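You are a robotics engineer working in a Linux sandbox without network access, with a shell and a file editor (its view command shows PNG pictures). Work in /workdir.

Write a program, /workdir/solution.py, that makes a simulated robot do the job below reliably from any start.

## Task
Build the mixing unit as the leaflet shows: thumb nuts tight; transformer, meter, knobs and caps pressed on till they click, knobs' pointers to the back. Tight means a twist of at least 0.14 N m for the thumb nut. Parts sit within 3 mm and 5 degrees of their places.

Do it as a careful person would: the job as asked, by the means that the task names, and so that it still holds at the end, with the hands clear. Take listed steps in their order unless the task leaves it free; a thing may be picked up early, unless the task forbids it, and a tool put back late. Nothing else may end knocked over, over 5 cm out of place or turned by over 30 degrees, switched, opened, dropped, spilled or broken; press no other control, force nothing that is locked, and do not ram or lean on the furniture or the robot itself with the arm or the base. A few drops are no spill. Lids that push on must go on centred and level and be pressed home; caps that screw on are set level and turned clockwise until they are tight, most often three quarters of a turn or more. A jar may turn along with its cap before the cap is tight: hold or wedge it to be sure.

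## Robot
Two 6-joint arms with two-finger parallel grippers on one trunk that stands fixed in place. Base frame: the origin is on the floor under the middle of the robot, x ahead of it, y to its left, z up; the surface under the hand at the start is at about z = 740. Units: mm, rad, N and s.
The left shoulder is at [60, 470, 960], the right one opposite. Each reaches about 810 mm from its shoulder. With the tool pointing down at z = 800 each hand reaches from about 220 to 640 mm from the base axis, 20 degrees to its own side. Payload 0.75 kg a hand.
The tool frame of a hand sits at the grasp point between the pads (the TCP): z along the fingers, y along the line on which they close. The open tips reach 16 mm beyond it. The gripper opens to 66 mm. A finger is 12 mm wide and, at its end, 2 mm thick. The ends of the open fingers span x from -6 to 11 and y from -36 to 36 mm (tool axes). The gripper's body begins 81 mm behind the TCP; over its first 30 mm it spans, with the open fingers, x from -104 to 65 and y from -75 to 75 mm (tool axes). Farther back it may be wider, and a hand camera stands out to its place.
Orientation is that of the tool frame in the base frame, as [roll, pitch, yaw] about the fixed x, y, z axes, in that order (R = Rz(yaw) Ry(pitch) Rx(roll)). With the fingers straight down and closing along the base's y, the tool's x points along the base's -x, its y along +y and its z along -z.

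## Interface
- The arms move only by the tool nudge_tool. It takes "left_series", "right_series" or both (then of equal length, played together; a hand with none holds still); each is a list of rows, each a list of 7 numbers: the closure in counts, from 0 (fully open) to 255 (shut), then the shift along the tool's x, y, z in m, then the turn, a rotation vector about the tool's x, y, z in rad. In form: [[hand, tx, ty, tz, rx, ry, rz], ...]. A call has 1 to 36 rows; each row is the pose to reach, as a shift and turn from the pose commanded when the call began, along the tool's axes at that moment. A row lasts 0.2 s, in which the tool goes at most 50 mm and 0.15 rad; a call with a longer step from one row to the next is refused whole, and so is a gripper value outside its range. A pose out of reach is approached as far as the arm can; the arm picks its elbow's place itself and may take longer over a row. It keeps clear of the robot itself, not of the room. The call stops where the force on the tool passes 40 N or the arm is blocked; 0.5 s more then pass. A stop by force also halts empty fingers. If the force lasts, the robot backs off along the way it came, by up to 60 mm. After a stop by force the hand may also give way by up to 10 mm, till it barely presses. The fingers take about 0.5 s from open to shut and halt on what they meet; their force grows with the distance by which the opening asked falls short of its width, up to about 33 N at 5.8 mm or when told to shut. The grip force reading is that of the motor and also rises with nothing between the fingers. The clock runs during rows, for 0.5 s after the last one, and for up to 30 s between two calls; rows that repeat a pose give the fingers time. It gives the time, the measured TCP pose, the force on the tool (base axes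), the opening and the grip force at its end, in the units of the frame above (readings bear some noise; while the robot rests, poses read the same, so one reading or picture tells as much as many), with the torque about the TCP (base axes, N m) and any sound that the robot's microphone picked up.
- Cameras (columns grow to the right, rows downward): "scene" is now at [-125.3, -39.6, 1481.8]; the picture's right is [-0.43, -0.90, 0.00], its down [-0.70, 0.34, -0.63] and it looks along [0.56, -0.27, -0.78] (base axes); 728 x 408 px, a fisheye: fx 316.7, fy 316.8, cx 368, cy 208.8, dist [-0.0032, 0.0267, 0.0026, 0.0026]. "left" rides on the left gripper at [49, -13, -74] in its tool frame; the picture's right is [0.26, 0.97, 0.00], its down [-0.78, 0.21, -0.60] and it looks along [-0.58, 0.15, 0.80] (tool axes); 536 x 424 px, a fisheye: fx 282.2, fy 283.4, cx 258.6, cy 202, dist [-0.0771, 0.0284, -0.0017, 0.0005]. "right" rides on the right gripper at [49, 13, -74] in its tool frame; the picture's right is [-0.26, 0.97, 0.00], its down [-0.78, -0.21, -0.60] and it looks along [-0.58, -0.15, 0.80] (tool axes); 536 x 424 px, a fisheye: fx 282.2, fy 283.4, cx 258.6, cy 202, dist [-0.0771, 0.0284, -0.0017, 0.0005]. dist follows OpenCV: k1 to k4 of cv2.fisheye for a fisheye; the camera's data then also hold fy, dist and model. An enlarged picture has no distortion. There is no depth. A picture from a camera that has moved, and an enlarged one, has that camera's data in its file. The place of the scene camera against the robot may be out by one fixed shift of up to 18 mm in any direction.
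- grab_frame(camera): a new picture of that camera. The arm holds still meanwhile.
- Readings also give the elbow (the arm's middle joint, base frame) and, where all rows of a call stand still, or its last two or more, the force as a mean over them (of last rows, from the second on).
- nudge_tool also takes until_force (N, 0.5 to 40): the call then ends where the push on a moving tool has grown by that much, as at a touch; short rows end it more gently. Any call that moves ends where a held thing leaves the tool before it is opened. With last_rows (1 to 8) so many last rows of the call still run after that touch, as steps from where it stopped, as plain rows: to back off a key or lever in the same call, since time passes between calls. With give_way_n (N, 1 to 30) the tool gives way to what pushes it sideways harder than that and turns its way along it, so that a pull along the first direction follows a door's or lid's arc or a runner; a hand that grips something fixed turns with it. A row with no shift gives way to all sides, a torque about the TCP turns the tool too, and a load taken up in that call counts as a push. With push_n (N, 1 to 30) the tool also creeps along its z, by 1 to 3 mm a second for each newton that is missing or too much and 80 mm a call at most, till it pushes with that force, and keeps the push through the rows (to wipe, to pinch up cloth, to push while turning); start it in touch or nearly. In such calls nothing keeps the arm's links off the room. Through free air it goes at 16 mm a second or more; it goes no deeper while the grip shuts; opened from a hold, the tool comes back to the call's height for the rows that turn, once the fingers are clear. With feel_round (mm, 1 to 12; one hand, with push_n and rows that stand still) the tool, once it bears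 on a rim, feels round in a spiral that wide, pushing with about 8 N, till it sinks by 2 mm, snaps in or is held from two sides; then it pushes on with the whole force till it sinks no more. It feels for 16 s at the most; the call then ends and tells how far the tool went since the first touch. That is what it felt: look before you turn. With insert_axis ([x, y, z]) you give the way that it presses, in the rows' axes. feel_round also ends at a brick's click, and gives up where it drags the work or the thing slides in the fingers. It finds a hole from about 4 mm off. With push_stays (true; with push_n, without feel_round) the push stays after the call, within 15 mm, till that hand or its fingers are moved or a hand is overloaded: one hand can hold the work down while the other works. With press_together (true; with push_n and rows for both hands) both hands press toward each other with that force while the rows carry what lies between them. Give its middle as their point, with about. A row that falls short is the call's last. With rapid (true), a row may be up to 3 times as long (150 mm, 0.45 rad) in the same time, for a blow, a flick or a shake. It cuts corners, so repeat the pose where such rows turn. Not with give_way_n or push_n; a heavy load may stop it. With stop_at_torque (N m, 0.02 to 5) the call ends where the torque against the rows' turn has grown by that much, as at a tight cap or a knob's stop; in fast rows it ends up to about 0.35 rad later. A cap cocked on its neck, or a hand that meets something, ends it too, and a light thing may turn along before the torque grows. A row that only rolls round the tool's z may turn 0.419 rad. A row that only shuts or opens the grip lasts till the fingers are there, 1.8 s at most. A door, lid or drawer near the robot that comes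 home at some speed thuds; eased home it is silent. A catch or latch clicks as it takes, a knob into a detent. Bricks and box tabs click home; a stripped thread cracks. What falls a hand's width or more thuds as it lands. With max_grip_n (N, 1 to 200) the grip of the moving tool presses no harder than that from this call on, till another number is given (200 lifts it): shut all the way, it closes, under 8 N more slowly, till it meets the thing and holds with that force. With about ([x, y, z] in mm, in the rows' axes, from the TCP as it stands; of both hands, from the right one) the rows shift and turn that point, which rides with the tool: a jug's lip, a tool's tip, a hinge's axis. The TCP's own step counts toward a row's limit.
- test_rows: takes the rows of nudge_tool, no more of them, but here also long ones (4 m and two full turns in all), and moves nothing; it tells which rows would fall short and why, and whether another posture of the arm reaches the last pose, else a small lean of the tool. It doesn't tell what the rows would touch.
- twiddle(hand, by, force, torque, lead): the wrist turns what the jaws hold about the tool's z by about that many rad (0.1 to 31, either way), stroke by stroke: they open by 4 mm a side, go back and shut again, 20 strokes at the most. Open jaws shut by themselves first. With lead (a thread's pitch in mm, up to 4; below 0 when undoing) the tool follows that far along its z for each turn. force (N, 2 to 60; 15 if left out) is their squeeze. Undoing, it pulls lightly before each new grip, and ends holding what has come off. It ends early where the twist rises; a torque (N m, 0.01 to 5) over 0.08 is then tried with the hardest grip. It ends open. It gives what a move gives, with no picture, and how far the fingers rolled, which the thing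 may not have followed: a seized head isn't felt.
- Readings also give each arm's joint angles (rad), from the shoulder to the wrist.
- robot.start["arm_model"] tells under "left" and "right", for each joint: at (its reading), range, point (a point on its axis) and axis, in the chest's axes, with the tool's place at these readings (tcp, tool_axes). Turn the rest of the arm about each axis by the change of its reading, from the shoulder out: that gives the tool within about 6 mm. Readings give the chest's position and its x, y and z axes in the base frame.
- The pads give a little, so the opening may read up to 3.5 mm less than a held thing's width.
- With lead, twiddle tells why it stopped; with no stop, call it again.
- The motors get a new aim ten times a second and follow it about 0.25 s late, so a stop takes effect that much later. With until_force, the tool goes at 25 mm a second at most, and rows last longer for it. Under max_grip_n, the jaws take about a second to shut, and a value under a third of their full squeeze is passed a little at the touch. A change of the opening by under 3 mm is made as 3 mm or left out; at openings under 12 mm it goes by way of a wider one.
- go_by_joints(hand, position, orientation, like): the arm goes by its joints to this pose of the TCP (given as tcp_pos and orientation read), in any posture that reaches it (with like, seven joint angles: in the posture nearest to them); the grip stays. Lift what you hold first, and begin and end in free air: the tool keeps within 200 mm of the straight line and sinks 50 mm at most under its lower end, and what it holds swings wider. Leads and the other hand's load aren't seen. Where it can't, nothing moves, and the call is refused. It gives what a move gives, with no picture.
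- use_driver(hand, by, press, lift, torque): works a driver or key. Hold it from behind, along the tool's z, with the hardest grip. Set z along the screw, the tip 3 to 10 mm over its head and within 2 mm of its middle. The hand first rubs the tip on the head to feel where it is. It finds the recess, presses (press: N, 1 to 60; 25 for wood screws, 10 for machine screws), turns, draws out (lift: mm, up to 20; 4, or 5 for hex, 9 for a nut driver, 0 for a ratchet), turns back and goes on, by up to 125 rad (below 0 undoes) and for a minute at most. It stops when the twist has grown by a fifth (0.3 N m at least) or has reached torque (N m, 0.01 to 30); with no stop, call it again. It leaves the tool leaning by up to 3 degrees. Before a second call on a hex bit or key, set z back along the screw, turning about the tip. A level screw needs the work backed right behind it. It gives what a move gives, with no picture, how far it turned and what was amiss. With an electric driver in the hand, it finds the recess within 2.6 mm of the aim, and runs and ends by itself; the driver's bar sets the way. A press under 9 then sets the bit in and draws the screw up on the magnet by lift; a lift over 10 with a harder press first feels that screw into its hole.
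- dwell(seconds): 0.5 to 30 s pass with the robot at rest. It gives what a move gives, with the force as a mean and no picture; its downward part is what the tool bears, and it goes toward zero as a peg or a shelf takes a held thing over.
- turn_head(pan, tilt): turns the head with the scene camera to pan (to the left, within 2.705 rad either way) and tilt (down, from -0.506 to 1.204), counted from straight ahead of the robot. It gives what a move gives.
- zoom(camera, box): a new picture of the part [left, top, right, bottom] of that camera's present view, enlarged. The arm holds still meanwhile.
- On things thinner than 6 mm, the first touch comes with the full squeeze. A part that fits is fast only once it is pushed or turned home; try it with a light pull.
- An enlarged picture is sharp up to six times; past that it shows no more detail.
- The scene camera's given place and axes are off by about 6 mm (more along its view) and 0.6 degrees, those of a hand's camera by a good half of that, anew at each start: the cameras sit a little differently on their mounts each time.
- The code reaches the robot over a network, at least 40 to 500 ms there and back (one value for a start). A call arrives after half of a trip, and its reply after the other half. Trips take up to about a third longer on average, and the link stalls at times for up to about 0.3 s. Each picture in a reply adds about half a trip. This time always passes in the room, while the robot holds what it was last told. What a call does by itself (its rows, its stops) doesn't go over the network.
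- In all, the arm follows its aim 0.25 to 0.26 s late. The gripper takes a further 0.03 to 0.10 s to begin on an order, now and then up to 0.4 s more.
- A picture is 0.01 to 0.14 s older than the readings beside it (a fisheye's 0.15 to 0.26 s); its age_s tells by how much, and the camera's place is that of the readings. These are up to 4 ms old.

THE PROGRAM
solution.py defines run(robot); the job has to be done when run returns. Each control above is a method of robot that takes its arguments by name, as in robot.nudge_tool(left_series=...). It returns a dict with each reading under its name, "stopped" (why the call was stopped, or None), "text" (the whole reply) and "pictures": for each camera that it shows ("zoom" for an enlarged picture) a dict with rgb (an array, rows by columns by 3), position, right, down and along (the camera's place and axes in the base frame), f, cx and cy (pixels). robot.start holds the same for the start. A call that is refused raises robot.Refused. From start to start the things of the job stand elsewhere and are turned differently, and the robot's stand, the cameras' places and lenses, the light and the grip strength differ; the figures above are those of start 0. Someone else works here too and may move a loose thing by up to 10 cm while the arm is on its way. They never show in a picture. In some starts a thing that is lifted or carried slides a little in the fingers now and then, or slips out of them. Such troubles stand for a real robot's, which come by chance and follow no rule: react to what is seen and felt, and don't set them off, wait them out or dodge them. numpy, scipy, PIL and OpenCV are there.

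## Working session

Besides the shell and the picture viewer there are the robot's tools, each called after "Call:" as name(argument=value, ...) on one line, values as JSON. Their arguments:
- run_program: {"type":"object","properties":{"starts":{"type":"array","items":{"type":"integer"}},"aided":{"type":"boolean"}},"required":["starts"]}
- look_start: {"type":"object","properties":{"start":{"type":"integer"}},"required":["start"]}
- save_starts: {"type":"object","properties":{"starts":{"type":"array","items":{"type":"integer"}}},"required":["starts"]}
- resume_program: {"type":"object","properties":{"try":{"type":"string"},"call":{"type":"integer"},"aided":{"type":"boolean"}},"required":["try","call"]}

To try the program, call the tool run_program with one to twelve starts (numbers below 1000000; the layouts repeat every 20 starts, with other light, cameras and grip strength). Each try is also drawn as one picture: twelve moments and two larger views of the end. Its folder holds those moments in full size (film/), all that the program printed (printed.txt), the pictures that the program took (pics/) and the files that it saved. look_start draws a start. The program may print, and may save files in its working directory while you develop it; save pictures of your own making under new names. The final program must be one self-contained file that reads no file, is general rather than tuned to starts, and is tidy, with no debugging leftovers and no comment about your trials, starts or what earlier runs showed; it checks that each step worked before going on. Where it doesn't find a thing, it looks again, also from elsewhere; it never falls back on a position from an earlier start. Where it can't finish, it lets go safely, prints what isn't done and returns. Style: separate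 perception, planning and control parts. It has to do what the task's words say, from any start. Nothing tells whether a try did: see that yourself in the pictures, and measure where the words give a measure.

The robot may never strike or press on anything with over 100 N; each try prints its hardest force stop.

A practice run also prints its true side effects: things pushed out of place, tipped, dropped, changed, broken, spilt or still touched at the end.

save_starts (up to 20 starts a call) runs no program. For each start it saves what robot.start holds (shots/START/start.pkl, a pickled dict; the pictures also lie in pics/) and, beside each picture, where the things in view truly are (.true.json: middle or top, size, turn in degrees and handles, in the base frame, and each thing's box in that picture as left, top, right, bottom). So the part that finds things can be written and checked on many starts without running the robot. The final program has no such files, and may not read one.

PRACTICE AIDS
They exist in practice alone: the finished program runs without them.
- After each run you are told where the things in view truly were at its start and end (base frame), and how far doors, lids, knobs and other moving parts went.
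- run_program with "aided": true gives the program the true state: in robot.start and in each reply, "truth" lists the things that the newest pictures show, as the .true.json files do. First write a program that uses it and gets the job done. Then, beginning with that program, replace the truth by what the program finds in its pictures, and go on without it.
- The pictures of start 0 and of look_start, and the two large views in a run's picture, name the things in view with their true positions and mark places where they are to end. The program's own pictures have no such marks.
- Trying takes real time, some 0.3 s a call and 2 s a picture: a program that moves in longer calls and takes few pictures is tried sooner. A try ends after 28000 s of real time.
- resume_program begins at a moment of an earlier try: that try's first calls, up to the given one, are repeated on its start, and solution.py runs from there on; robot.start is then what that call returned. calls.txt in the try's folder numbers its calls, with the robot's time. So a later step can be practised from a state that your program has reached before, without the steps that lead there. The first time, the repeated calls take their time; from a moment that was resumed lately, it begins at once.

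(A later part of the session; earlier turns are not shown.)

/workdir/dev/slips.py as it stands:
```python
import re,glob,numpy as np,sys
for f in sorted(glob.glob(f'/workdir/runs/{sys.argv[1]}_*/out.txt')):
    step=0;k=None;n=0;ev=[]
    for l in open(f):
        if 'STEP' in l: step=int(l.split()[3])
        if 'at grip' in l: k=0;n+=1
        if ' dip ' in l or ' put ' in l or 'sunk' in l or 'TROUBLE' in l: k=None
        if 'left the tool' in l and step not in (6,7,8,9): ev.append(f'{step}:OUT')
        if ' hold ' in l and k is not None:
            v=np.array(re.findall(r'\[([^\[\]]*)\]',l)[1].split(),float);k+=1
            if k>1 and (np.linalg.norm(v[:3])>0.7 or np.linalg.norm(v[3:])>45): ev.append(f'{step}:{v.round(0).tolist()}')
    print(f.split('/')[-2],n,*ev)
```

Call:
run_program(starts=[265,291,222,246,231,213,245,264,225,237], aided=true)

```text
start 265: the program ran to its end; ended at 2784 s after 1674 calls; force stops 0; side effects: none; picture: runs/055_start265/film.png
truly, at the start (base frame, mm): circuit board middle [584.0, 107.0, 771.0], turned -90.0 degrees; mixing unit panel middle [579.0, -498.0, 766.0], turned -90.0 degrees; copper transformer middle [385.0, 194.0, 760.0], turned 180.0 degrees; level meter middle [435.0, 218.0, 760.0], turned -9.0 degrees; gain knob middle [446.0, -540.0, 756.0], turned 177.0 degrees; fader cap middle [457.0, -504.0, 755.0], turned -122.0 degrees; thumb nut middle [391.0, 238.0, 754.0], turned 170.0 degrees; gain knob middle [453.0, -400.0, 756.0], turned 80.0 degrees; fader cap middle [401.0, -652.0, 747.0], turned 51.0 degrees; thumb nut middle [380.0, 29.0, 754.0], turned -28.0 degrees; gain knob middle [352.0, -625.0, 756.0], turned -73.0 degrees; fader cap middle [398.0, -438.0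, 755.0], turned -86.0 degrees; thumb nut middle [351.0, 233.0, 754.0], turned -6.0 degrees; gain knob middle [343.0, -565.0, 756.0], turned -171.0 degrees; fader cap middle [377.0, -490.0, 755.0], turned -14.0 degrees; thumb nut middle [350.0, 75.0, 754.0], turned -57.0 degrees
truly, at the end (base frame, mm): circuit board middle [513.0, -207.0, 783.0], turned -90.0 degrees; mixing unit panel middle [513.0, -207.0, 809.0], turned -90.0 degrees; level meter middle [540.0, -281.0, 779.0], turned -91.0 degrees; thumb nut middle [437.0, -89.0, 801.0], turned -65.0 degrees; fader cap middle [483.0, -163.0, 803.0], turned 89.0 degrees; fader cap middle [461.0, -199.0, 803.0], turned -90.0 degrees; thumb nut middle [590.0, -324.0, 801.0], turned -91.0 degrees; fader cap middle [477.0, -235.0, 803.0], turned -89.0 degrees; thumb nut middle [436.0, -323.0, 801.0], turned -127.0 degrees; master knob middle [472.0, -281.0, 804.0], turned -90.0 degrees
truly, parts that move: teal mailer left front ear turns from 90 (shut) to 0 (open) degrees: -0 at the start, -0 to -0 on the way, -0 at the end; teal mailer front wall turns from 90 (shut) to 0 (open) degrees: 0 at the start, 0 to 0 on the way, 0 at the end; teal mailer right front ear turns from 90 (shut) to 0 (open) degrees: -0 at the start, -0 to -0 on the way, -0 at the end
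Trouble: the arm was stopped on its way.

start 291: the program ran to its end; ended at 2789 s after 1629 calls; force stops 0; side effects: none; picture: runs/055_start291/film.png
truly, at the start (base frame, mm): circuit board middle [484.0, 107.0, 771.0], turned -90.0 degrees; mixing unit panel middle [479.0, -498.0, 766.0], turned -90.0 degrees; copper transformer middle [371.0, 195.0, 760.0], turned 11.0 degrees; level meter middle [372.0, 119.0, 760.0], turned -35.0 degrees; gain knob middle [266.0, -655.0, 750.0], turned -174.0 degrees; fader cap middle [306.0, -643.0, 754.0], turned 40.0 degrees; thumb nut middle [414.0, 251.0, 749.0], turned 55.0 degrees; gain knob middle [346.0, -572.0, 756.0], turned 150.0 degrees; fader cap middle [312.0, -506.0, 755.0], turned -111.0 degrees; thumb nut middle [323.0, 103.0, 754.0], turned -12.0 degrees; gain knob middle [269.0, -558.0, 756.0], turned 170.0 degrees; fader cap middle [264.0, -596.0, 755.0], turned -107.0 degrees; thumb nut middle [293.0, 176.0, 754.0], turned -54.0 degrees; gain knob middle [264.0, -511.0, 756.0], turned -114.0 degrees; fader cap middle [349.0, -469.0, 755.0], turned -107.0 degrees; thumb nut middle [300.0, 259.0, 750.0], turned 8.0 degrees
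truly, at the end (base frame, mm): circuit board middle [415.0, -195.0, 783.0], turned -89.0 degrees; mixing unit panel middle [416.0, -195.0, 809.0], turned -89.0 degrees; level meter middle [444.0, -269.0, 779.0], turned -88.0 degrees; gain knob middle [435.0, -115.0, 804.0], turned -89.0 degrees; fader cap middle [367.0, -116.0, 803.0], turned -89.0 degrees; thumb nut middle [336.0, -80.0, 801.0], turned 32.0 degrees; gain knob middle [436.0, -151.0, 804.0], turned -90.0 degrees; fader cap middle [384.0, -152.0, 803.0], turned -88.0 degrees; thumb nut middle [490.0, -77.0, 801.0], turned -71.0 degrees; gain knob middle [436.0, -187.0, 804.0], turned -89.0 degrees; fader cap middle [362.0, -188.0, 803.0], turned -88.0 degrees; gain knob middle [437.0, -223.0, 804.0], turned -89.0 degrees; fader cap middle [379.0, -224.0, 803.0], turned -89.0 degrees; thumb nut middle [494.0, -311.0, 801.0], turned 41.0 degrees; master knob middle [376.0, -270.0, 804.0], turned -89.0 degrees
Trouble: the thumb nut is not in the hand as it should be.
Trouble: the arm was stopped on its way.
Trouble: the red fader cap is not where it was.

start 222: the program ran to its end; ended at 2598 s after 1559 calls; force stops 0; side effects: none; picture: runs/055_start222/film.png
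truly, at the start (base frame, mm): circuit board middle [584.0, 57.0, 771.0], turned -90.0 degrees; mixing unit panel middle [579.0, -548.0, 766.0], turned -90.0 degrees; copper transformer middle [362.0, 188.0, 760.0], turned 95.0 degrees; level meter middle [452.0, 191.0, 760.0], turned 114.0 degrees; gain knob middle [441.0, -554.0, 756.0], turned 96.0 degrees; fader cap middle [321.0, -633.0, 747.0], turned -160.0 degrees; thumb nut middle [373.0, 36.0, 754.0], turned 95.0 degrees; gain knob middle [344.0, -518.0, 756.0], turned -84.0 degrees; fader cap middle [410.0, -662.0, 755.0], turned 123.0 degrees; thumb nut middle [348.0, 114.0, 754.0], turned 90.0 degrees; gain knob middle [460.0, -674.0, 756.0], turned 43.0 degrees; fader cap middle [406.0, -489.0, 755.0], turned -76.0 degrees; thumb nut middle [426.0, 79.0, 754.0], turned -131.0 degrees; gain knob middle [399.0, -602.0, 756.0], turned -163.0 degrees; thumb nut middle [360.0, -16.0, 754.0], turned -178.0 degrees; master knob middle [429.0, -16.0, 756.0], turned -143.0 degrees
truly, at the end (base frame, mm): circuit board middle [499.0, -248.0, 783.0], turned -88.0 degrees; mixing unit panel middle [500.0, -247.0, 809.0], turned -88.0 degrees; level meter middle [529.0, -321.0, 779.0], turned -88.0 degrees; gain knob middle [518.0, -168.0, 804.0], turned -88.0 degrees; fader cap middle [450.0, -170.0, 803.0], turned -88.0 degrees; fader cap middle [467.0, -205.0, 803.0], turned 91.0 degrees; thumb nut middle [580.0, -362.0, 801.0], turned 8.0 degrees; fader cap middle [446.0, -242.0, 803.0], turned -88.0 degrees; thumb nut middle [418.0, -134.0, 801.0], turned -59.0 degrees; fader cap middle [464.0, -277.0, 803.0], turned -87.0 degrees; thumb nut middle [572.0, -129.0, 801.0], turned 142.0 degrees; master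 knob middle [461.0, -324.0, 804.0], turned -88.0 degrees
truly, parts that move: teal mailer left front ear turns from 90 (shut) to 0 (open) degrees: -0 at the start, -0 to -0 on the way, -0 at the end; teal mailer front wall turns from 90 (shut) to 0 (open) degrees: 0 at the start, 0 to 0 on the way, 0 at the end; teal mailer right front ear turns from 90 (shut) to 0 (open) degrees: -0 at the start, -0 to -0 on the way, -0 at the end

start 246: the program ran to its end; ended at 2478 s after 1502 calls; force stops 0; side effects: none; picture: runs/055_start246/film.png
truly, at the start (base frame, mm): circuit board middle [534.0, -43.0, 771.0], turned -90.0 degrees; mixing unit panel middle [529.0, -648.0, 766.0], turned -90.0 degrees; copper transformer middle [296.0, -14.0, 760.0], turned 95.0 degrees; level meter middle [445.0, 99.0, 758.0], turned -153.0 degrees; gain knob middle [271.0, -790.0, 750.0], turned 113.0 degrees; fader cap middle [379.0, -658.0, 755.0], turned -107.0 degrees; thumb nut middle [424.0, -54.0, 754.0], turned 115.0 degrees; gain knob middle [389.0, -533.0, 756.0], turned -98.0 degrees; fader cap middle [404.0, -776.0, 755.0], turned 10.0 degrees; thumb nut middle [510.0, 103.0, 750.0], turned 178.0 degrees; gain knob middle [303.0, -677.0, 756.0], turned 69.0 degrees; fader cap middle [384.0, -727.0, 755.0], turned -124.0 degrees; thumb nut middle [372.0, -57.0, 754.0], turned -65.0 degrees; gain knob middle [340.0, -604.0, 756.0], turned -128.0 degrees; fader cap middle [294.0, -544.0, 755.0], turned 129.0 degrees; thumb nut middle [381.0, 52.0, 754.0], turned 46.0 degrees
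truly, at the end (base frame, mm): circuit board middle [468.0, -346.0, 783.0], turned -90.0 degrees; mixing unit panel middle [469.0, -345.0, 809.0], turned -90.0 degrees; level meter middle [496.0, -420.0, 779.0], turned -89.0 degrees; fader cap middle [438.0, -302.0, 803.0], turned 90.0 degrees; thumb nut middle [391.0, -229.0, 801.0], turned 94.0 degrees; fader cap middle [416.0, -338.0, 803.0], turned -90.0 degrees; thumb nut middle [545.0, -229.0, 801.0], turned -112.0 degrees; fader cap middle [432.0, -374.0, 803.0], turned 91.0 degrees; thumb nut middle [545.0, -463.0, 801.0], turned -73.0 degrees; master knob middle [428.0, -420.0, 804.0], turned -91.0 degrees
truly, parts that move: teal mailer front wall turns from 90 (shut) to 0 (open) degrees: 0 at the start, 0 to 0 on the way, 0 at the end; teal mailer left front ear turns from 90 (shut) to 0 (open) degrees: -0 at the start, -0 to -0 on the way, -0 at the end
Trouble: the fingers did not close on the thumb nut as they should.

start 231: the program ran to its end; ended at 2910 s after 1693 calls; force stops 0; side effects: none; picture: runs/055_start231/film.png
truly, at the start (base frame, mm): circuit board middle [484.0, 107.0, 771.0], turned -90.0 degrees; mixing unit panel middle [479.0, -498.0, 766.0], turned -90.0 degrees; copper transformer middle [371.0, 195.0, 760.0], turned 11.0 degrees; level meter middle [372.0, 119.0, 760.0], turned -35.0 degrees; gain knob middle [265.0, -655.0, 750.0], turned -174.0 degrees; fader cap middle [306.0, -643.0, 754.0], turned 40.0 degrees; thumb nut middle [414.0, 251.0, 749.0], turned 55.0 degrees; gain knob middle [346.0, -572.0, 756.0], turned 150.0 degrees; fader cap middle [312.0, -506.0, 755.0], turned -111.0 degrees; thumb nut middle [323.0, 103.0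, 754.0], turned -12.0 degrees; gain knob middle [269.0, -558.0, 756.0], turned 170.0 degrees; fader cap middle [264.0, -596.0, 755.0], turned -107.0 degrees; thumb nut middle [293.0, 176.0, 754.0], turned -54.0 degrees; gain knob middle [264.0, -511.0, 756.0], turned -114.0 degrees; fader cap middle [349.0, -469.0, 755.0], turned -107.0 degrees; thumb nut middle [300.0, 259.0, 750.0], turned 8.0 degrees
truly, at the end (base frame, mm): circuit board middle [411.0, -201.0, 783.0], turned -88.0 degrees; mixing unit panel middle [412.0, -200.0, 809.0], turned -88.0 degrees; level meter middle [442.0, -274.0, 779.0], turned -88.0 degrees; gain knob middle [430.0, -120.0, 804.0], turned -89.0 degrees; fader cap middle [362.0, -123.0, 803.0], turned 92.0 degrees; thumb nut middle [330.0, -87.0, 801.0], turned 29.0 degrees; gain knob middle [432.0, -156.0, 804.0], turned -88.0 degrees; fader cap middle [380.0, -158.0, 803.0], turned -88.0 degrees; thumb nut middle [484.0, -81.0, 801.0], turned -51.0 degrees; gain knob middle [433.0, -192.0, 804.0], turned -88.0 degrees; fader cap middle [359.0, -195.0, 803.0], turned -87.0 degrees; thumb nut middle [339.0, -321.0, 801.0], turned -125.0 degrees; gain knob middle [434.0, -228.0, 804.0], turned -88.0 degrees; fader cap middle [376.0, -230.0, 803.0], turned -87.0 degrees; thumb nut middle [493.0, -315.0, 801.0], turned -58.0 degrees; master knob middle [374.0, -276.0, 804.0], turned -88.0 degrees
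Trouble: the hand was stopped on its way.
Trouble: the transformer is not where it was.
Trouble: the fingers did not close on the thumb nut as they should.

start 213: the program ran to its end; ended at 2934 s after 1711 calls; force stops 1, the hardest at 40 N; side effects: none; picture: runs/055_start213/film.png
truly, at the start (base frame, mm): circuit board middle [534.0, 57.0, 771.0], turned -90.0 degrees; mixing unit panel middle [529.0, -548.0, 766.0], turned -90.0 degrees; copper transformer middle [361.0, 150.0, 760.0], turned 49.0 degrees; level meter middle [342.0, -31.0, 760.0], turned -82.0 degrees; gain knob middle [366.0, -632.0, 756.0], turned 172.0 degrees; fader cap middle [400.0, -490.0, 755.0], turned -129.0 degrees; thumb nut middle [303.0, 173.0, 754.0], turned 175.0 degrees; gain knob middle [291.0, -589.0, 756.0], turned -140.0 degrees; fader cap middle [313.0, -465.0, 755.0], turned 58.0 degrees; thumb nut middle [392.0, 205.0, 746.0], turned -108.0 degrees; gain knob middle [413.0, -605.0, 756.0], turned 108.0 degrees; fader cap middle [291.0, -544.0, 755.0], turned -104.0 degrees; thumb nut middle [408.0, 24.0, 754.0], turned -56.0 degrees; gain knob middle [411.0, -452.0, 756.0], turned -99.0 degrees; fader cap middle [321.0, -683.0, 755.0], turned 89.0 degrees; thumb nut middle [290.0, 9.0, 754.0], turned 111.0 degrees
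truly, at the end (base frame, mm): circuit board middle [451.0, -257.0, 783.0], turned -90.0 degrees; mixing unit panel middle [453.0, -256.0, 809.0], turned -90.0 degrees; level meter middle [479.0, -331.0, 779.0], turned -90.0 degrees; gain knob middle [473.0, -177.0, 804.0], turned -90.0 degrees; fader cap middle [405.0, -177.0, 803.0], turned -90.0 degrees; thumb nut middle [529.0, -374.0, 801.0], turned 96.0 degrees; gain knob middle [473.0, -213.0, 804.0], turned -90.0 degrees; fader cap middle [421.0, -213.0, 803.0], turned 91.0 degrees; thumb nut middle [375.0, -140.0, 801.0], turned -145.0 degrees; fader cap middle [399.0, -249.0, 803.0], turned -89.0 degrees; thumb nut middle [375.0, -374.0, 801.0], turned -102.0 degrees; fader cap middle [415.0, -285.0, 803.0], turned 91.0 degrees; thumb nut middle [529.0, -140.0, 801.0], turned 106.0 degrees; master knob middle [411.0, -331.0, 804.0], turned -90.0 degrees
truly, parts that move: teal mailer front wall turns from 90 (shut) to 0 (open) degrees: 0 at the start, 0 to 0 on the way, 0 at the end; teal mailer left front ear turns from 90 (shut) to 0 (open) degrees: -0 at the start, -0 to -0 on the way, -0 at the end; teal mailer right front ear turns from 90 (shut) to 0 (open) degrees: -0 at the start, -0 to -0 on the way, -0 at the end
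Trouble: the thumb nut is not where it was.
Trouble: the thumb nut is not where it was.
Trouble: the thumb nut is not where it was.
Trouble: the thumb nut is not where it was.
Trouble: the thumb nut is not where it was.
Trouble: the case is not where it was.
Trouble: the fingers did not close on the thumb nut as they should.

start 245: the program ran to its end; ended at 2499 s after 1634 calls; force stops 0; side effects: none; picture: runs/055_start245/film.png
truly, at the start (base frame, mm): circuit board middle [584.0, 107.0, 771.0], turned -90.0 degrees; mixing unit panel middle [579.0, -498.0, 766.0], turned -90.0 degrees; copper transformer middle [385.0, 194.0, 760.0], turned 180.0 degrees; level meter middle [435.0, 218.0, 760.0], turned -9.0 degrees; gain knob middle [446.0, -540.0, 756.0], turned 177.0 degrees; fader cap middle [457.0, -504.0, 755.0], turned -122.0 degrees; thumb nut middle [391.0, 238.0, 754.0], turned 170.0 degrees; gain knob middle [453.0, -400.0, 756.0], turned 80.0 degrees; fader cap middle [401.0, -652.0, 747.0], turned 51.0 degrees; thumb nut middle [380.0, 29.0, 754.0], turned -28.0 degrees; gain knob middle [352.0, -625.0, 756.0], turned -73.0 degrees; fader cap middle [398.0, -438.0, 755.0], turned -86.0 degrees; thumb nut middle [351.0, 233.0, 754.0], turned -6.0 degrees; gain knob middle [343.0, -565.0, 756.0], turned -171.0 degrees; fader cap middle [377.0, -490.0, 755.0], turned -14.0 degrees; thumb nut middle [350.0, 75.0, 754.0], turned -57.0 degrees
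truly, at the end (base frame, mm): circuit board middle [499.0, -207.0, 783.0], turned -92.0 degrees; mixing unit panel middle [500.0, -207.0, 809.0], turned -92.0 degrees; level meter middle [524.0, -282.0, 779.0], turned -91.0 degrees; gain knob middle [523.0, -128.0, 804.0], turned -93.0 degrees; thumb nut middle [426.0, -87.0, 801.0], turned 137.0 degrees; gain knob middle [522.0, -164.0, 804.0], turned -93.0 degrees; fader cap middle [470.0, -162.0, 803.0], turned 87.0 degrees; thumb nut middle [580.0, -92.0, 801.0], turned -59.0 degrees; gain knob middle [521.0, -200.0, 804.0], turned -92.0 degrees; fader cap middle [447.0, -197.0, 803.0], turned -91.0 degrees; thumb nut middle [572.0, -326.0, 801.0], turned -80.0 degrees; gain knob middle [520.0, -236.0, 804.0], turned -92.0 degrees; fader cap middle [462.0, -234.0, 803.0], turned -92.0 degrees; master knob middle [456.0, -280.0, 804.0], turned -93.0 degrees
truly, parts that move: teal mailer left front ear turns from 90 (shut) to 0 (open) degrees: -0 at the start, -0 to -0 on the way, -0 at the end; teal mailer front wall turns from 90 (shut) to 0 (open) degrees: 0 at the start, 0 to 0 on the way, 0 at the end; teal mailer right front ear turns from 90 (shut) to 0 (open) degrees: -0 at the start, -0 to -0 on the way, -0 at the end
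Trouble: the board is not where it was.

start 264: the program ran to its end; ended at 2462 s after 1591 calls; force stops 0; side effects: none; picture: runs/055_start264/film.png
truly, at the start (base frame, mm): circuit board middle [534.0, 57.0, 771.0], turned -90.0 degrees; mixing unit panel middle [529.0, -548.0, 766.0], turned -90.0 degrees; copper transformer middle [270.0, 151.0, 751.0], turned -92.0 degrees; level meter middle [366.0, 105.0, 760.0], turned 146.0 degrees; gain knob middle [389.0, -488.0, 756.0], turned 165.0 degrees; fader cap middle [330.0, -649.0, 755.0], turned -131.0 degrees; thumb nut middle [330.0, 59.0, 754.0], turned -138.0 degrees; gain knob middle [297.0, -440.0, 756.0], turned -124.0 degrees; fader cap middle [408.0, -582.0, 755.0], turned -73.0 degrees; thumb nut middle [454.0, 186.0, 754.0], turned 95.0 degrees; gain knob middle [389.0, -676.0, 756.0], turned 4.0 degrees; fader cap middle [337.0, -517.0, 755.0], turned 12.0 degrees; thumb nut middle [335.0, 181.0, 754.0], turned 110.0 degrees; gain knob middle [404.0, -638.0, 756.0], turned -17.0 degrees; fader cap middle [297.0, -493.0, 755.0], turned -61.0 degrees; thumb nut middle [300.0, -30.0, 754.0], turned 0.0 degrees
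truly, at the end (base frame, mm): circuit board middle [448.0, -257.0, 783.0], turned -89.0 degrees; mixing unit panel middle [449.0, -256.0, 809.0], turned -89.0 degrees; level meter middle [477.0, -331.0, 779.0], turned -88.0 degrees; gain knob middle [468.0, -177.0, 804.0], turned -88.0 degrees; fader cap middle [400.0, -178.0, 803.0], turned -88.0 degrees; thumb nut middle [374.0, -376.0, 801.0], turned 144.0 degrees; gain knob middle [469.0, -213.0, 804.0], turned -89.0 degrees; fader cap middle [417.0, -214.0, 803.0], turned -88.0 degrees; thumb nut middle [368.0, -142.0, 801.0], turned 54.0 degrees; gain knob middle [469.0, -249.0, 804.0], turned -88.0 degrees; fader cap middle [395.0, -250.0, 803.0], turned 93.0 degrees; thumb nut middle [528.0, -372.0, 801.0], turned -6.0 degrees; gain knob middle [470.0, -285.0, 804.0], turned -89.0 degrees; fader cap middle [412.0, -286.0, 803.0], turned -88.0 degrees; thumb nut middle [522.0, -138.0, 801.0], turned 171.0 degrees; master knob middle [409.0, -332.0, 804.0], turned -89.0 degrees

start 225: the program ran to its end; ended at 2928 s after 1788 calls; force stops 0; side effects: none; picture: runs/055_start225/film.png
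truly, at the start (base frame, mm): circuit board middle [584.0, 107.0, 771.0], turned -90.0 degrees; mixing unit panel middle [579.0, -498.0, 766.0], turned -90.0 degrees; copper transformer middle [385.0, 194.0, 760.0], turned 180.0 degrees; level meter middle [435.0, 218.0, 760.0], turned -9.0 degrees; gain knob middle [446.0, -540.0, 756.0], turned 177.0 degrees; fader cap middle [457.0, -504.0, 755.0], turned -122.0 degrees; thumb nut middle [391.0, 238.0, 754.0], turned 170.0 degrees; gain knob middle [453.0, -400.0, 756.0], turned 80.0 degrees; fader cap middle [401.0, -652.0, 747.0], turned 51.0 degrees; thumb nut middle [380.0, 29.0, 754.0], turned -28.0 degrees; gain knob middle [352.0, -625.0, 756.0], turned -73.0 degrees; fader cap middle [398.0, -438.0, 755.0], turned -86.0 degrees; thumb nut middle [351.0, 233.0, 754.0], turned -6.0 degrees; gain knob middle [343.0, -565.0, 756.0], turned -171.0 degrees; fader cap middle [377.0, -490.0, 755.0], turned -14.0 degrees; thumb nut middle [350.0, 75.0, 754.0], turned -57.0 degrees
truly, at the end (base frame, mm): circuit board middle [490.0, -187.0, 783.0], turned -87.0 degrees; mixing unit panel middle [490.0, -187.0, 809.0], turned -87.0 degrees; level meter middle [521.0, -260.0, 779.0], turned -88.0 degrees; thumb nut middle [408.0, -73.0, 801.0], turned 153.0 degrees; thumb nut middle [562.0, -66.0, 801.0], turned 156.0 degrees; fader cap middle [438.0, -182.0, 803.0], turned -86.0 degrees; thumb nut middle [573.0, -300.0, 801.0], turned -81.0 degrees; fader cap middle [455.0, -217.0, 803.0], turned -87.0 degrees; master knob middle [453.0, -263.0, 804.0], turned -89.0 degrees
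truly, parts that move: teal mailer front wall turns from 90 (shut) to 0 (open) degrees: 0 at the start, 0 to 0 on the way, 0 at the end; teal mailer right front ear turns from 90 (shut) to 0 (open) degrees: -0 at the start, -0 to -0 on the way, -0 at the end; teal mailer left front ear turns from 90 (shut) to 0 (open) degrees: -0 at the start, -0 to -0 on the way, -0 at the end

start 237: the program ran to its end; ended at 2661 s after 1554 calls; force stops 0; side effects: none; picture: runs/055_start237/film.png
truly, at the start (base frame, mm): circuit board middle [534.0, -43.0, 771.0], turned -90.0 degrees; mixing unit panel middle [529.0, -648.0, 766.0], turned -90.0 degrees; copper transformer middle [294.0, -41.0, 760.0], turned -47.0 degrees; level meter middle [342.0, 78.0, 760.0], turned 105.0 degrees; gain knob middle [348.0, -625.0, 756.0], turned -21.0 degrees; fader cap middle [325.0, -580.0, 755.0], turned -3.0 degrees; thumb nut middle [299.0, 31.0, 754.0], turned 126.0 degrees; gain knob middle [399.0, -600.0, 756.0], turned -179.0 degrees; fader cap middle [408.0, -737.0, 755.0], turned -57.0 degrees; thumb nut middle [406.0, -45.0, 754.0], turned 30.0 degrees; gain knob middle [297.0, -718.0, 756.0], turned 13.0 degrees; fader cap middle [398.0, -785.0, 755.0], turned -127.0 degrees; thumb nut middle [334.0, -80.0, 754.0], turned 90.0 degrees; gain knob middle [293.0, -537.0, 756.0], turned -139.0 degrees; fader cap middle [376.0, -537.0, 755.0], turned 16.0 degrees; thumb nut middle [377.0, -96.0, 754.0], turned -118.0 degrees
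truly, at the end (base frame, mm): circuit board middle [468.0, -342.0, 783.0], turned -90.0 degrees; mixing unit panel middle [469.0, -341.0, 809.0], turned -90.0 degrees; level meter middle [496.0, -416.0, 779.0], turned -89.0 degrees; fader cap middle [421.0, -262.0, 803.0], turned 91.0 degrees; thumb nut middle [391.0, -225.0, 801.0], turned -60.0 degrees; fader cap middle [437.0, -298.0, 803.0], turned 90.0 degrees; thumb nut middle [546.0, -458.0, 801.0], turned -24.0 degrees; fader cap middle [416.0, -334.0, 803.0], turned -89.0 degrees; thumb nut middle [545.0, -224.0, 801.0], turned 17.0 degrees; fader cap middle [432.0, -370.0, 803.0], turned 91.0 degrees; master knob middle [428.0, -416.0, 804.0], turned -90.0 degrees
truly, parts that move: teal mailer front wall turns from 90 (shut) to 0 (open) degrees: 0 at the start, 0 to 0 on the way, 0 at the end; teal mailer left front ear turns from 90 (shut) to 0 (open) degrees: -0 at the start, -0 to -0 on the way, -0 at the end
Trouble: the board is not where it was.
Trouble: the hand was stopped on its way.
Trouble: the hand was stopped on its way.
Trouble: the arm was stopped on its way.
```

```bash
cd /workdir; mkdir -p backup/src_2040 && cp src/*.py backup/src_2040/; for s in 265 291 222 246 231 213 245 264 225 237; do echo "== $s"; grep -a "STEP\|TROUBLE\|END\|abandon\|askew" runs/055_start$s/out.txt | awk '/STEP/{st=$0;next}{print st " :: " $0}' | cut -c1-150; done; python3 dev/slips.py 055 2>&1 | tail -30 | cut -c1-170
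```

```text
== 265
[1003 1796s] STEP 9 thumb nut :: [1044 1829s] TROUBLE the arm was stopped on its way
[1611 2476s] STEP 19 return of the unit to its place :: [1674 2574s] END 19
== 291
[534 1122s] STEP 7 thumb nut :: [602 1180s] TROUBLE the thumb nut is not in the hand as it should be
[1364 2250s] STEP 14 blue gain knob :: [1382 2264s] TROUBLE the arm was stopped on its way
[1428 2313s] STEP 15 red fader cap :: [1434 2318s] TROUBLE the red fader cap is not where it was
[1606 2484s] STEP 19 return of the unit to its place :: [1629 2513s] END 19
== 222
[1526 2549s] STEP 19 return of the unit to its place :: [1559 2594s] END 19
== 246
[851 1607s] STEP 9 thumb nut :: [869 1665s] TROUBLE the fingers did not close on the thumb nut as they should
[1500 2431s] STEP 19 return of the unit to its place :: [1502 2433s] END 19
== 231
[255 607s] STEP 4 transformer :: [306 669s] TROUBLE the hand was stopped on its way
[255 607s] STEP 4 transformer :: [386 898s] TROUBLE the transformer is not where it was
[866 1602s] STEP 8 thumb nut :: [914 1647s] TROUBLE the fingers did not close on the thumb nut as they should
[1668 2646s] STEP 19 return of the unit to its place :: [1693 2690s] END 19
== 213
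[338 726s] STEP 6 thumb nut :: [349 751s] TROUBLE the thumb nut is not where it was
[338 726s] STEP 6 thumb nut :: [368 779s] TROUBLE the thumb nut is not where it was
[338 726s] STEP 6 thumb nut :: [388 803s] TROUBLE the thumb nut is not where it was
[751 1408s] STEP 8 thumb nut :: [767 1480s] TROUBLE the thumb nut is not where it was
[751 1408s] STEP 8 thumb nut :: [790 1580s] TROUBLE the thumb nut is not where it was
[751 1408s] STEP 8 thumb nut :: [852 1658s] TROUBLE the case is not where it was
[1161 2264s] STEP 9 thumb nut :: [1173 2275s] TROUBLE the fingers did not close on the thumb nut as they should
[1687 2874s] STEP 19 return of the unit to its place :: [1711 2901s] END 19
== 245
[129 386s] STEP 2 board :: [182 508s] TROUBLE the board is not where it was
[1571 2486s] STEP 19 return of the unit to its place :: [1634 2579s] END 19
== 264
[1566 2430s] STEP 19 return of the unit to its place :: [1591 2462s] END 19
== 225
[1723 2683s] STEP 19 return of the unit to its place :: [1788 2794s] END 19
== 237
[126 372s] STEP 2 board :: [130 387s] TROUBLE the board is not where it was
[239 657s] STEP 4 transformer :: [282 732s] TROUBLE the hand was stopped on its way
[925 1780s] STEP 9 thumb nut :: [941 1792s] TROUBLE the hand was stopped on its way
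[1405 2438s] STEP 16 yellow fader cap :: [1419 2448s] TROUBLE the arm was stopped on its way
[1552 2576s] STEP 19 return of the unit to its place :: [1554 2578s] END 19
055_start213 20 3:[1.0, 0.0, -0.0, -2.0, -10.0, -108.0] 5:[1.0, 0.0, -0.0, -2.0, 0.0, 0.0] 5:[-0.0, -0.0, 0.0, 1.0, -1.0, -1.0] 8:[1.0, 0.0, 1.0, -0.0, 39.0, 0.0] 10:[0.0
055_start222 24 2:[-1.0, 0.0, 0.0, -4.0, -6.0, 1.0] 4:[-1.0, 0.0, 0.0, 9.0, -3.0, 0.0] 5:[-1.0, -0.0, 0.0, 1.0, 2.0, 1.0] 5:[-1.0, 0.0, 0.0, 1.0, 1.0, -0.0] 5:[1.0, -0.0,
055_start225 23 5:[-1.0, -0.0, 0.0, 0.0, 0.0, -2.0] 5:[-1.0, 1.0, 0.0, 1.0, 1.0, 1.0]
055_start231 27 4:OUT 5:[-1.0, -0.0, 1.0, 2.0, -0.0, 0.0] 5:[1.0, 0.0, -0.0, -2.0, -1.0, 0.0] 9:[-0.0, -0.0, 1.0, 0.0, 9.0, -0.0] 10:[-0.0, -0.0, 1.0, -4.0, 1.0, -295.0]
055_start237 25 4:OUT 5:[1.0, 0.0, -0.0, -0.0, 4.0, -0.0] 5:[1.0, -0.0, -0.0, -1.0, 0.0, -0.0] 6:[1.0, 0.0, 1.0, -6.0, -4.0, -0.0] 15:[-0.0, -0.0, 1.0, 5.0, 20.0, 6.0] 16
055_start245 23 5:[1.0, -0.0, -0.0, 2.0, 0.0, 2.0] 5:[-1.0, 1.0, 0.0, -3.0, 1.0, -3.0] 5:[-1.0, 0.0, 0.0, 2.0, 0.0, -0.0] 5:[1.0, -0.0, -0.0, 1.0, 1.0, 1.0] 16:[-0.0, -0.
055_start246 24 2:[0.0, -0.0, 0.0, 9.0, 76.0, -0.0] 5:[-1.0, -0.0, 1.0, -0.0, 1.0, -0.0] 5:[1.0, -0.0, -1.0, -1.0, 1.0, -0.0] 7:[1.0, 0.0, 1.0, 14.0, -0.0, 0.0] 10:[0.0, 
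055_start264 22
055_start265 24 3:[1.0, -0.0, 2.0, 28.0, 42.0, 10.0] 5:[1.0, -1.0, -1.0, 2.0, 1.0, 1.0] 5:[-1.0, 0.0, 1.0, -1.0, 2.0, -1.0] 5:[1.0, -1.0, -1.0, 1.0, 1.0, 0.0] 5:[-1.0, 0.
055_start291 26 5:[1.0, -0.0, 0.0, 1.0, 3.0, 1.0] 5:[-1.0, 0.0, 1.0, -0.0, -1.0, -2.0] 5:[-1.0, 0.0, 0.0, 1.0, -0.0, -0.0] 8:[0.0, 0.0, 1.0, -8.0, -2.0, 2.0] 11:[-0.0, -0
```

```bash
cd /workdir && grep -a -v "settle\|withheld\|parts \[" runs/055_start213/out.txt | grep -a -n "TROUBLE" | head; grep -a -v "settle\|withheld\|parts \[" runs/055_start213/out.txt | awk '/STEP 6/{f=1} f' | head -120 | cut -c1-170
```

```text
124:[349 751s] TROUBLE the thumb nut is not where it was
131:[368 779s] TROUBLE the thumb nut is not where it was
138:[388 803s] TROUBLE the thumb nut is not where it was
223:[767 1480s] TROUBLE the thumb nut is not where it was
231:[790 1580s] TROUBLE the thumb nut is not where it was
253:[852 1658s] TROUBLE the case is not where it was
283:[1173 2275s] TROUBLE the fingers did not close on the thumb nut as they should
[338 726s] STEP 6 thumb nut
[338 726s] case needs 0 [-1. -0. -0.]
[338 726s] case needs 0 [-0. -1. -0.]
[344 747s]     view right ('thumb nut', 0.68, 57, array([291.5,  23.5, 752.1]), 5, 44, 119)
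[344 747s] fit thumb nut 0.3 12
[349 751s]     track 0.47 [   1.87   -3.      0.26  -13.02  -31.28 -412.96]
[349 751s] TROUBLE the thumb nut is not where it was
[357 759s]    refound case 0.81 [ 0.75  1.15  0.03  0.01 -0.06  0.94]
[357 766s] case needs 0 [-1. -0. -0.]
[357 766s] case needs 0 [-0. -1. -0.]
[361 773s]     view left ('thumb nut', 0.71, 66, array([293.1,  20.2, 752.7]), 1, 59, 120)
[361 773s] fit thumb nut 0.26 12
[368 779s]     track 0.49 [ -0.46   1.16  -0.18  12.24 -37.69 335.16]
[368 779s] TROUBLE the thumb nut is not where it was
[376 788s]    refound case 0.81 [ 0.   -0.    0.03  0.01 -0.06  0.01]
[376 789s] case needs 0 [-1. -0. -0.]
[376 789s] case needs 0 [-0. -1. -0.]
[381 796s]     view left ('thumb nut', 0.74, 72, array([292.1,  18.6, 753.2]), 1, 64, 120)
[381 797s] fit thumb nut 0.34 0
[388 803s]     track 0.24 [ -0.73   1.96   0.3    5.53 -15.66 371.08]
[388 803s] TROUBLE the thumb nut is not where it was
[396 810s]    refound case 0.81 [-0.    0.    0.03  0.01 -0.06  0.02]
[396 812s] case needs 0 [-1. -0. -0.]
[396 812s] case needs 0 [-0. -1. -0.]
[401 816s]     view left ('thumb nut', 0.86, 79, array([291.5,  20.4, 754.4]), 1, 68, 120)
[401 816s] fit thumb nut 0.24 12
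[408 822s]     track 0.79 [ -0.77   1.34   0.29  19.2    0.01 245.83]
[410 823s]     at grip [-0.1   0.25  0.97 -1.15  0.85 -0.59]
[414 825s]     hold 0.97 [-0.06 -0.19 -2.42  1.27  4.57 -0.26] 20.0 29.7
[420 832s]     hold 0.96 [ 0.04  0.02 -0.17 -1.54  4.38  0.33] 19.6 30.0
[420 832s]     sight case [0.9] 95 [-0.91 -0.33  2.18  8.71  3.66  3.03]
[420 832s]     seat 0.93 60 [-0.1  -0.16 -0.01] [0.07 0.05 0.15]
[426 836s]    dip (0, 0) sunk 1.63 [ -0.48  -2.25   7.87 -11.55  -1.62   8.09] [-2.7, -1.9, -1.0]
[427 838s]    sunk [ 0.27 -1.    7.74 -5.34 -5.56  5.7 ]
[429 839s]     hold 0.96 [ 0.08  0.09 -0.02 -0.9   0.42  0.19] 19.6 30.1
[433 842s]     hold 0.96 [-0.   -0.03  0.02  0.95 -0.1  -0.2 ] 19.6 30.5
[433 842s]     sight case [0.9] 96 [-0.22 -0.17  2.3   8.33  2.6  -0.35]
[433 842s]     seat 0.89 60 [-0.12 -0.13 -0.02] [0.08 0.06 0.15]
[439 847s]    dip (0, 0) sunk 1.44 [-1.18 -0.8   8.06 -5.25  6.09 -2.88] [2.1, 0.8, 0.0]
[440 849s]    sunk [-0.58 -0.07  7.63  0.29  4.29 -4.09]
[442 850s]     hold 0.96 [-0.01  0.03 -0.01  0.56  0.76 -0.12] 19.6 30.0
[446 854s]    dip (0.9, 0) sunk 2.94 [ 0.35 -0.56  6.56 -2.18  1.73 -4.59] [-1.4, -0.2, -1.2]
[447 856s]    sunk [ 0.38 -0.57  4.15 -2.7   5.32 -4.19]
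[449 858s]     hold 0.96 [-0.07  0.01  0.   -0.44 -3.79  0.09] 19.6 29.8
[453 862s]     sight case [0.68, 0.68] 141 [ 0.72  0.62  0.05 -4.95 -6.14 -3.42]
[454 863s]    mounted thumb nut [0.91, 0.92, 0.93] [-0.77 -0.94  5.47  5.53 10.26 -0.02] [([522.0, -132.0, 806.0], [799.0, 812.0], 115.0, 0)]
[469 887s]    stroke 0.9 [ 1.15 -0.12  0.04] 5.5 [-0.18, 0.14, 0.05] 19.6
[469 887s]    not tight 0.0 [0.0] 19.6
[479 911s]    stroke 0.93 [ 1.19 -0.05 -0.61] 5.5 [0.1, -0.08, 0.0] 19.6
[479 911s]    not tight 0.0 [0.0] 19.6
[489 934s]    stroke 0.91 [ 0.14  0.28 -1.51] 5.5 [-0.08, 0.04, 0.03] 19.4
[489 934s]    not tight 0.0 [0.0] 19.4
[502 960s]    stroke 0.89 [ 0.05  0.44 -2.01] 5.5 [-0.2, 0.09, 0.07] 19.6
[502 960s]    not tight 0.0 [0.0] 19.6
[514 989s]    stroke 0.93 [-0.43  0.51 -2.84] 5.5 [-0.12, 0.05, 0.05] 19.4
[514 989s]    not tight 0.0 [0.0] 19.4
[526 1009s]    stroke 0.9 [-3.23  2.04 -3.22] 3.5 [0.22, -0.22, 0.0] 19.6
[538 1043s]    not tight 2.0 [0.0, 0.03, 0.0, 0.03, 0.01, 0.04, 0.04, 0.01, 0.01, 0.03, 0.07, 0.03, 0.05] 19.6
[547 1050s]    stroke 0.87 [-5.03  2.97 -4.32] 0.0 [0.1, -0.1, 0.02] 19.4
[580 1137s]    tighten 5.1 [0.0, 0.03, 0.05, 0.04, 0.03, 0.0, 0.04, 0.04, 0.02, 0.01, 0.05, 0.04, 0.06, 0.01, 0.04, 0.03, 0.01, 0.03, 0.04, 0.02, 0.03, 0.04, 0.03, 0.05, 
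[584 1140s]     sight case [0.86] 1071 [ 1.59 -0.21  0.95 -1.67 -2.4  38.9 ]
[585 1141s]    mounted thumb nut [0.91, 0.91, 0.91] [-0.06 -0.66  1.91 -3.62  1.11 -0.01] [([513.0, -127.0, 801.0], [794.0, 807.0], 106.0, 0)]
[585 1141s] CHECKPOINT s6 call 585
[585 1141s] STEP 7 thumb nut
[585 1141s] case needs 0 [-1. -0. -0.]
[585 1141s] case needs 0 [-0. -1. -0.]
[590 1144s]     view right ('thumb nut', 0.87, 80, array([407.5,  34.9, 756.4]), 0, 74, 119)
[590 1144s] fit thumb nut 0.27 12
[595 1147s]     track 0.87 [ 0.01  0.12  0.05  6.62 -1.08 15.48]
[599 1148s]     at grip [-0.37  0.02  0.87 -2.36 -2.48 -2.44]
[604 1151s]     hold 0.97 [-0.27 -0.03 -0.15 -9.64  1.28  1.99] 20.0 30.1
[609 1156s]     hold 0.97 [-0.02 -0.04  0.1   1.53 -3.83 -0.28] 20.0 30.4
[609 1156s]     sight case [0.81] 809 [-1.34 -0.77 -0.38 -1.92 12.25  3.82]
[609 1156s]     seat 0.81 60 [-0.82  0.31 -0.02] [0.09 0.04 0.15]
[619 1163s]    dip (0, 0) sunk 3.89 [-0.59 -0.18  5.61 -9.74 10.46  2.94] [0.0, 1.2, -1.7]
[620 1164s]    sunk [-0.53  0.01  3.81 -9.15  7.49  1.16]
[622 1166s]     hold 0.95 [ -0.4    0.07   0.11  -9.28 -24.78   2.1 ] 19.6 29.6
[625 1168s]     sight case [0.83] 1015 [-0.89 -0.49 -0.74 -4.97 18.4  -3.69]
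[626 1168s]    mounted thumb nut [0.92, 0.92, 0.93] [  0.16   0.31   3.55   9.95 -14.96  -0.11] [([364.0, -364.0, 806.0], [799.0, 812.0], -101.0, 0)]
[640 1186s]    stroke 0.9 [ 0.34 -0.41 -0.34] 5.5 [0.18, -0.01, 0.02] 19.6
[640 1186s]    not tight 0.0 [0.0] 19.6
[651 1202s]    stroke 0.91 [-0.08 -0.54 -0.61] 5.6 [0.16, -0.12, 0.0] 19.6
[651 1202s]    not tight 0.0 [0.0] 19.6
[661 1220s]    stroke 0.9 [-1.05 -0.83 -1.37] 5.5 [-0.16, -0.19, 0.0] 19.4
[661 1220s]    not tight 0.0 [0.0] 19.4
[671 1239s]    stroke 0.89 [-2.11 -0.81 -2.28] 5.6 [-0.06, -0.11, 0.0] 19.4
[671 1239s]    not tight 0.0 [0.0] 19.4
[681 1260s]    stroke 0.9 [-2.61 -0.67 -2.63] 5.6 [0.06, -0.15, 0.09] 19.4
[681 1260s]    not tight 0.0 [0.0] 19.4
[690 1277s]    stroke 0.89 [-3.4  -0.88 -3.36] 3.2 [0.24, -0.22, 0.0] 19.4
[704 1316s]    not tight 2.4 [0.0, 0.01, 0.05, 0.09, 0.02, 0.05, 0.08, 0.04, -0.03, 0.04, -0.03, 0.05, 0.04, 0.03, 0.0] 19.4
[711 1323s]    stroke 0.85 [-4.45 -1.39 -4.09] 0.0 [0.11, 0.23, -0.01] 20.5
[740 1399s]    tighten 4.7 [0.0, 0.01, 0.01, 0.01, 0.08, 0.04, 0.03, -0.02, 0.04, 0.01, 0.01, 0.01, -0.01, 0.02, -0.02, -0.02, -0.02, -0.02, 0.01, 0.04, 0.07, 0.01, 0.03,
[744 1402s]     sight case [0.81] 454 [  1.43  -1.35  -0.98  -5.24  -6.25 -21.82]
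[745 1403s]    mounted thumb nut [0.85, 0.85, 0.86] [-0.42  0.29  2.93  1.9  -2.89  0.03] [([355.0, -365.0, 801.0], [794.0, 807.0], -103.0, 0)]
[750 1407s]     sight case [0.79] 971 [-0.59  0.77 -0.29  6.17  0.21 -2.08]
[751 1408s]    mounted thumb nut [0.89, 0.9, 0.36] [-1.1   0.09  1.05  2.82  1.78  0.01] [([355.0, -365.0, 801.0], [794.0, 807.0], -103.0, 0)]
[751 1408s] CHECKPOINT s7 call 751
[751 1408s] STEP 8 thumb nut
[751 1408s] case needs 0 [-1. -0. -0.]
[751 1408s] case needs 0 [-0. -1. -0.]
[758 1414s]     view left ('thumb nut', 0.87, 65, array([303.7, 183.9, 756.4]), 0, 82, 120)
[762 1419s]     view left ('thumb nut', 0.83, 55, array([277. , 135.8, 751.7]), 120, 33, 99)
[762 1470s] relay thumb nut left 5.49 [10, 40] [333.55  45.62 758.78] 6.123233995736766e-17
[767 1480s]     track 0.25 [  0.53   2.73  -0.08  -0.48 -19.66 -77.3 ]
[767 1480s] TROUBLE the thumb nut is not where it was
[775 1486s]    refound case 0.8 [-0.37 -0.55  0.03 -0.01 -0.05 -2.3 ]
[775 1489s] case needs 0 [-1. -0. -0.]
[775 1489s] case needs 0 [-0. -1. -0.]
[780 1497s]     view left ('thumb nut', 0.69, 35, array([276.8, 133.9, 750.6]), 124, 23, 99)
[784 1502s]     view left ('thumb nut', 0.8, 52, array([277.1, 136.5, 751.7]), 120, 31, 99)
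[784 1569s] relay thumb nut left 5.63 [13, 40] [317.75  40.61 758.78] 6.123233995736766e-17
[790 1580s]     track 0.11 [ 2.54 -4.21 -0.13 -0.37 13.31 13.15]
[790 1580s] TROUBLE the thumb nut is not where it was
[798 1587s]    refound case 0.8 [-0.   -0.    0.03 -0.01 -0.05 -0.01]
[798 1590s] case needs 0 [-1. -0. -0.]
[798 1590s] case needs 0 [-0. -1. -0.]
[803 1598s]     view left ('thumb nut', 0.71, 35, array([276.8, 134.2, 750.7]), 123, 23, 99)
[808 1608s]     view left ('thumb nut', 0.72, 38, array([277.7, 137.1, 751.4]), 122, 23, 99)
[808 1608s] fit thumb nut 1.44 34
```

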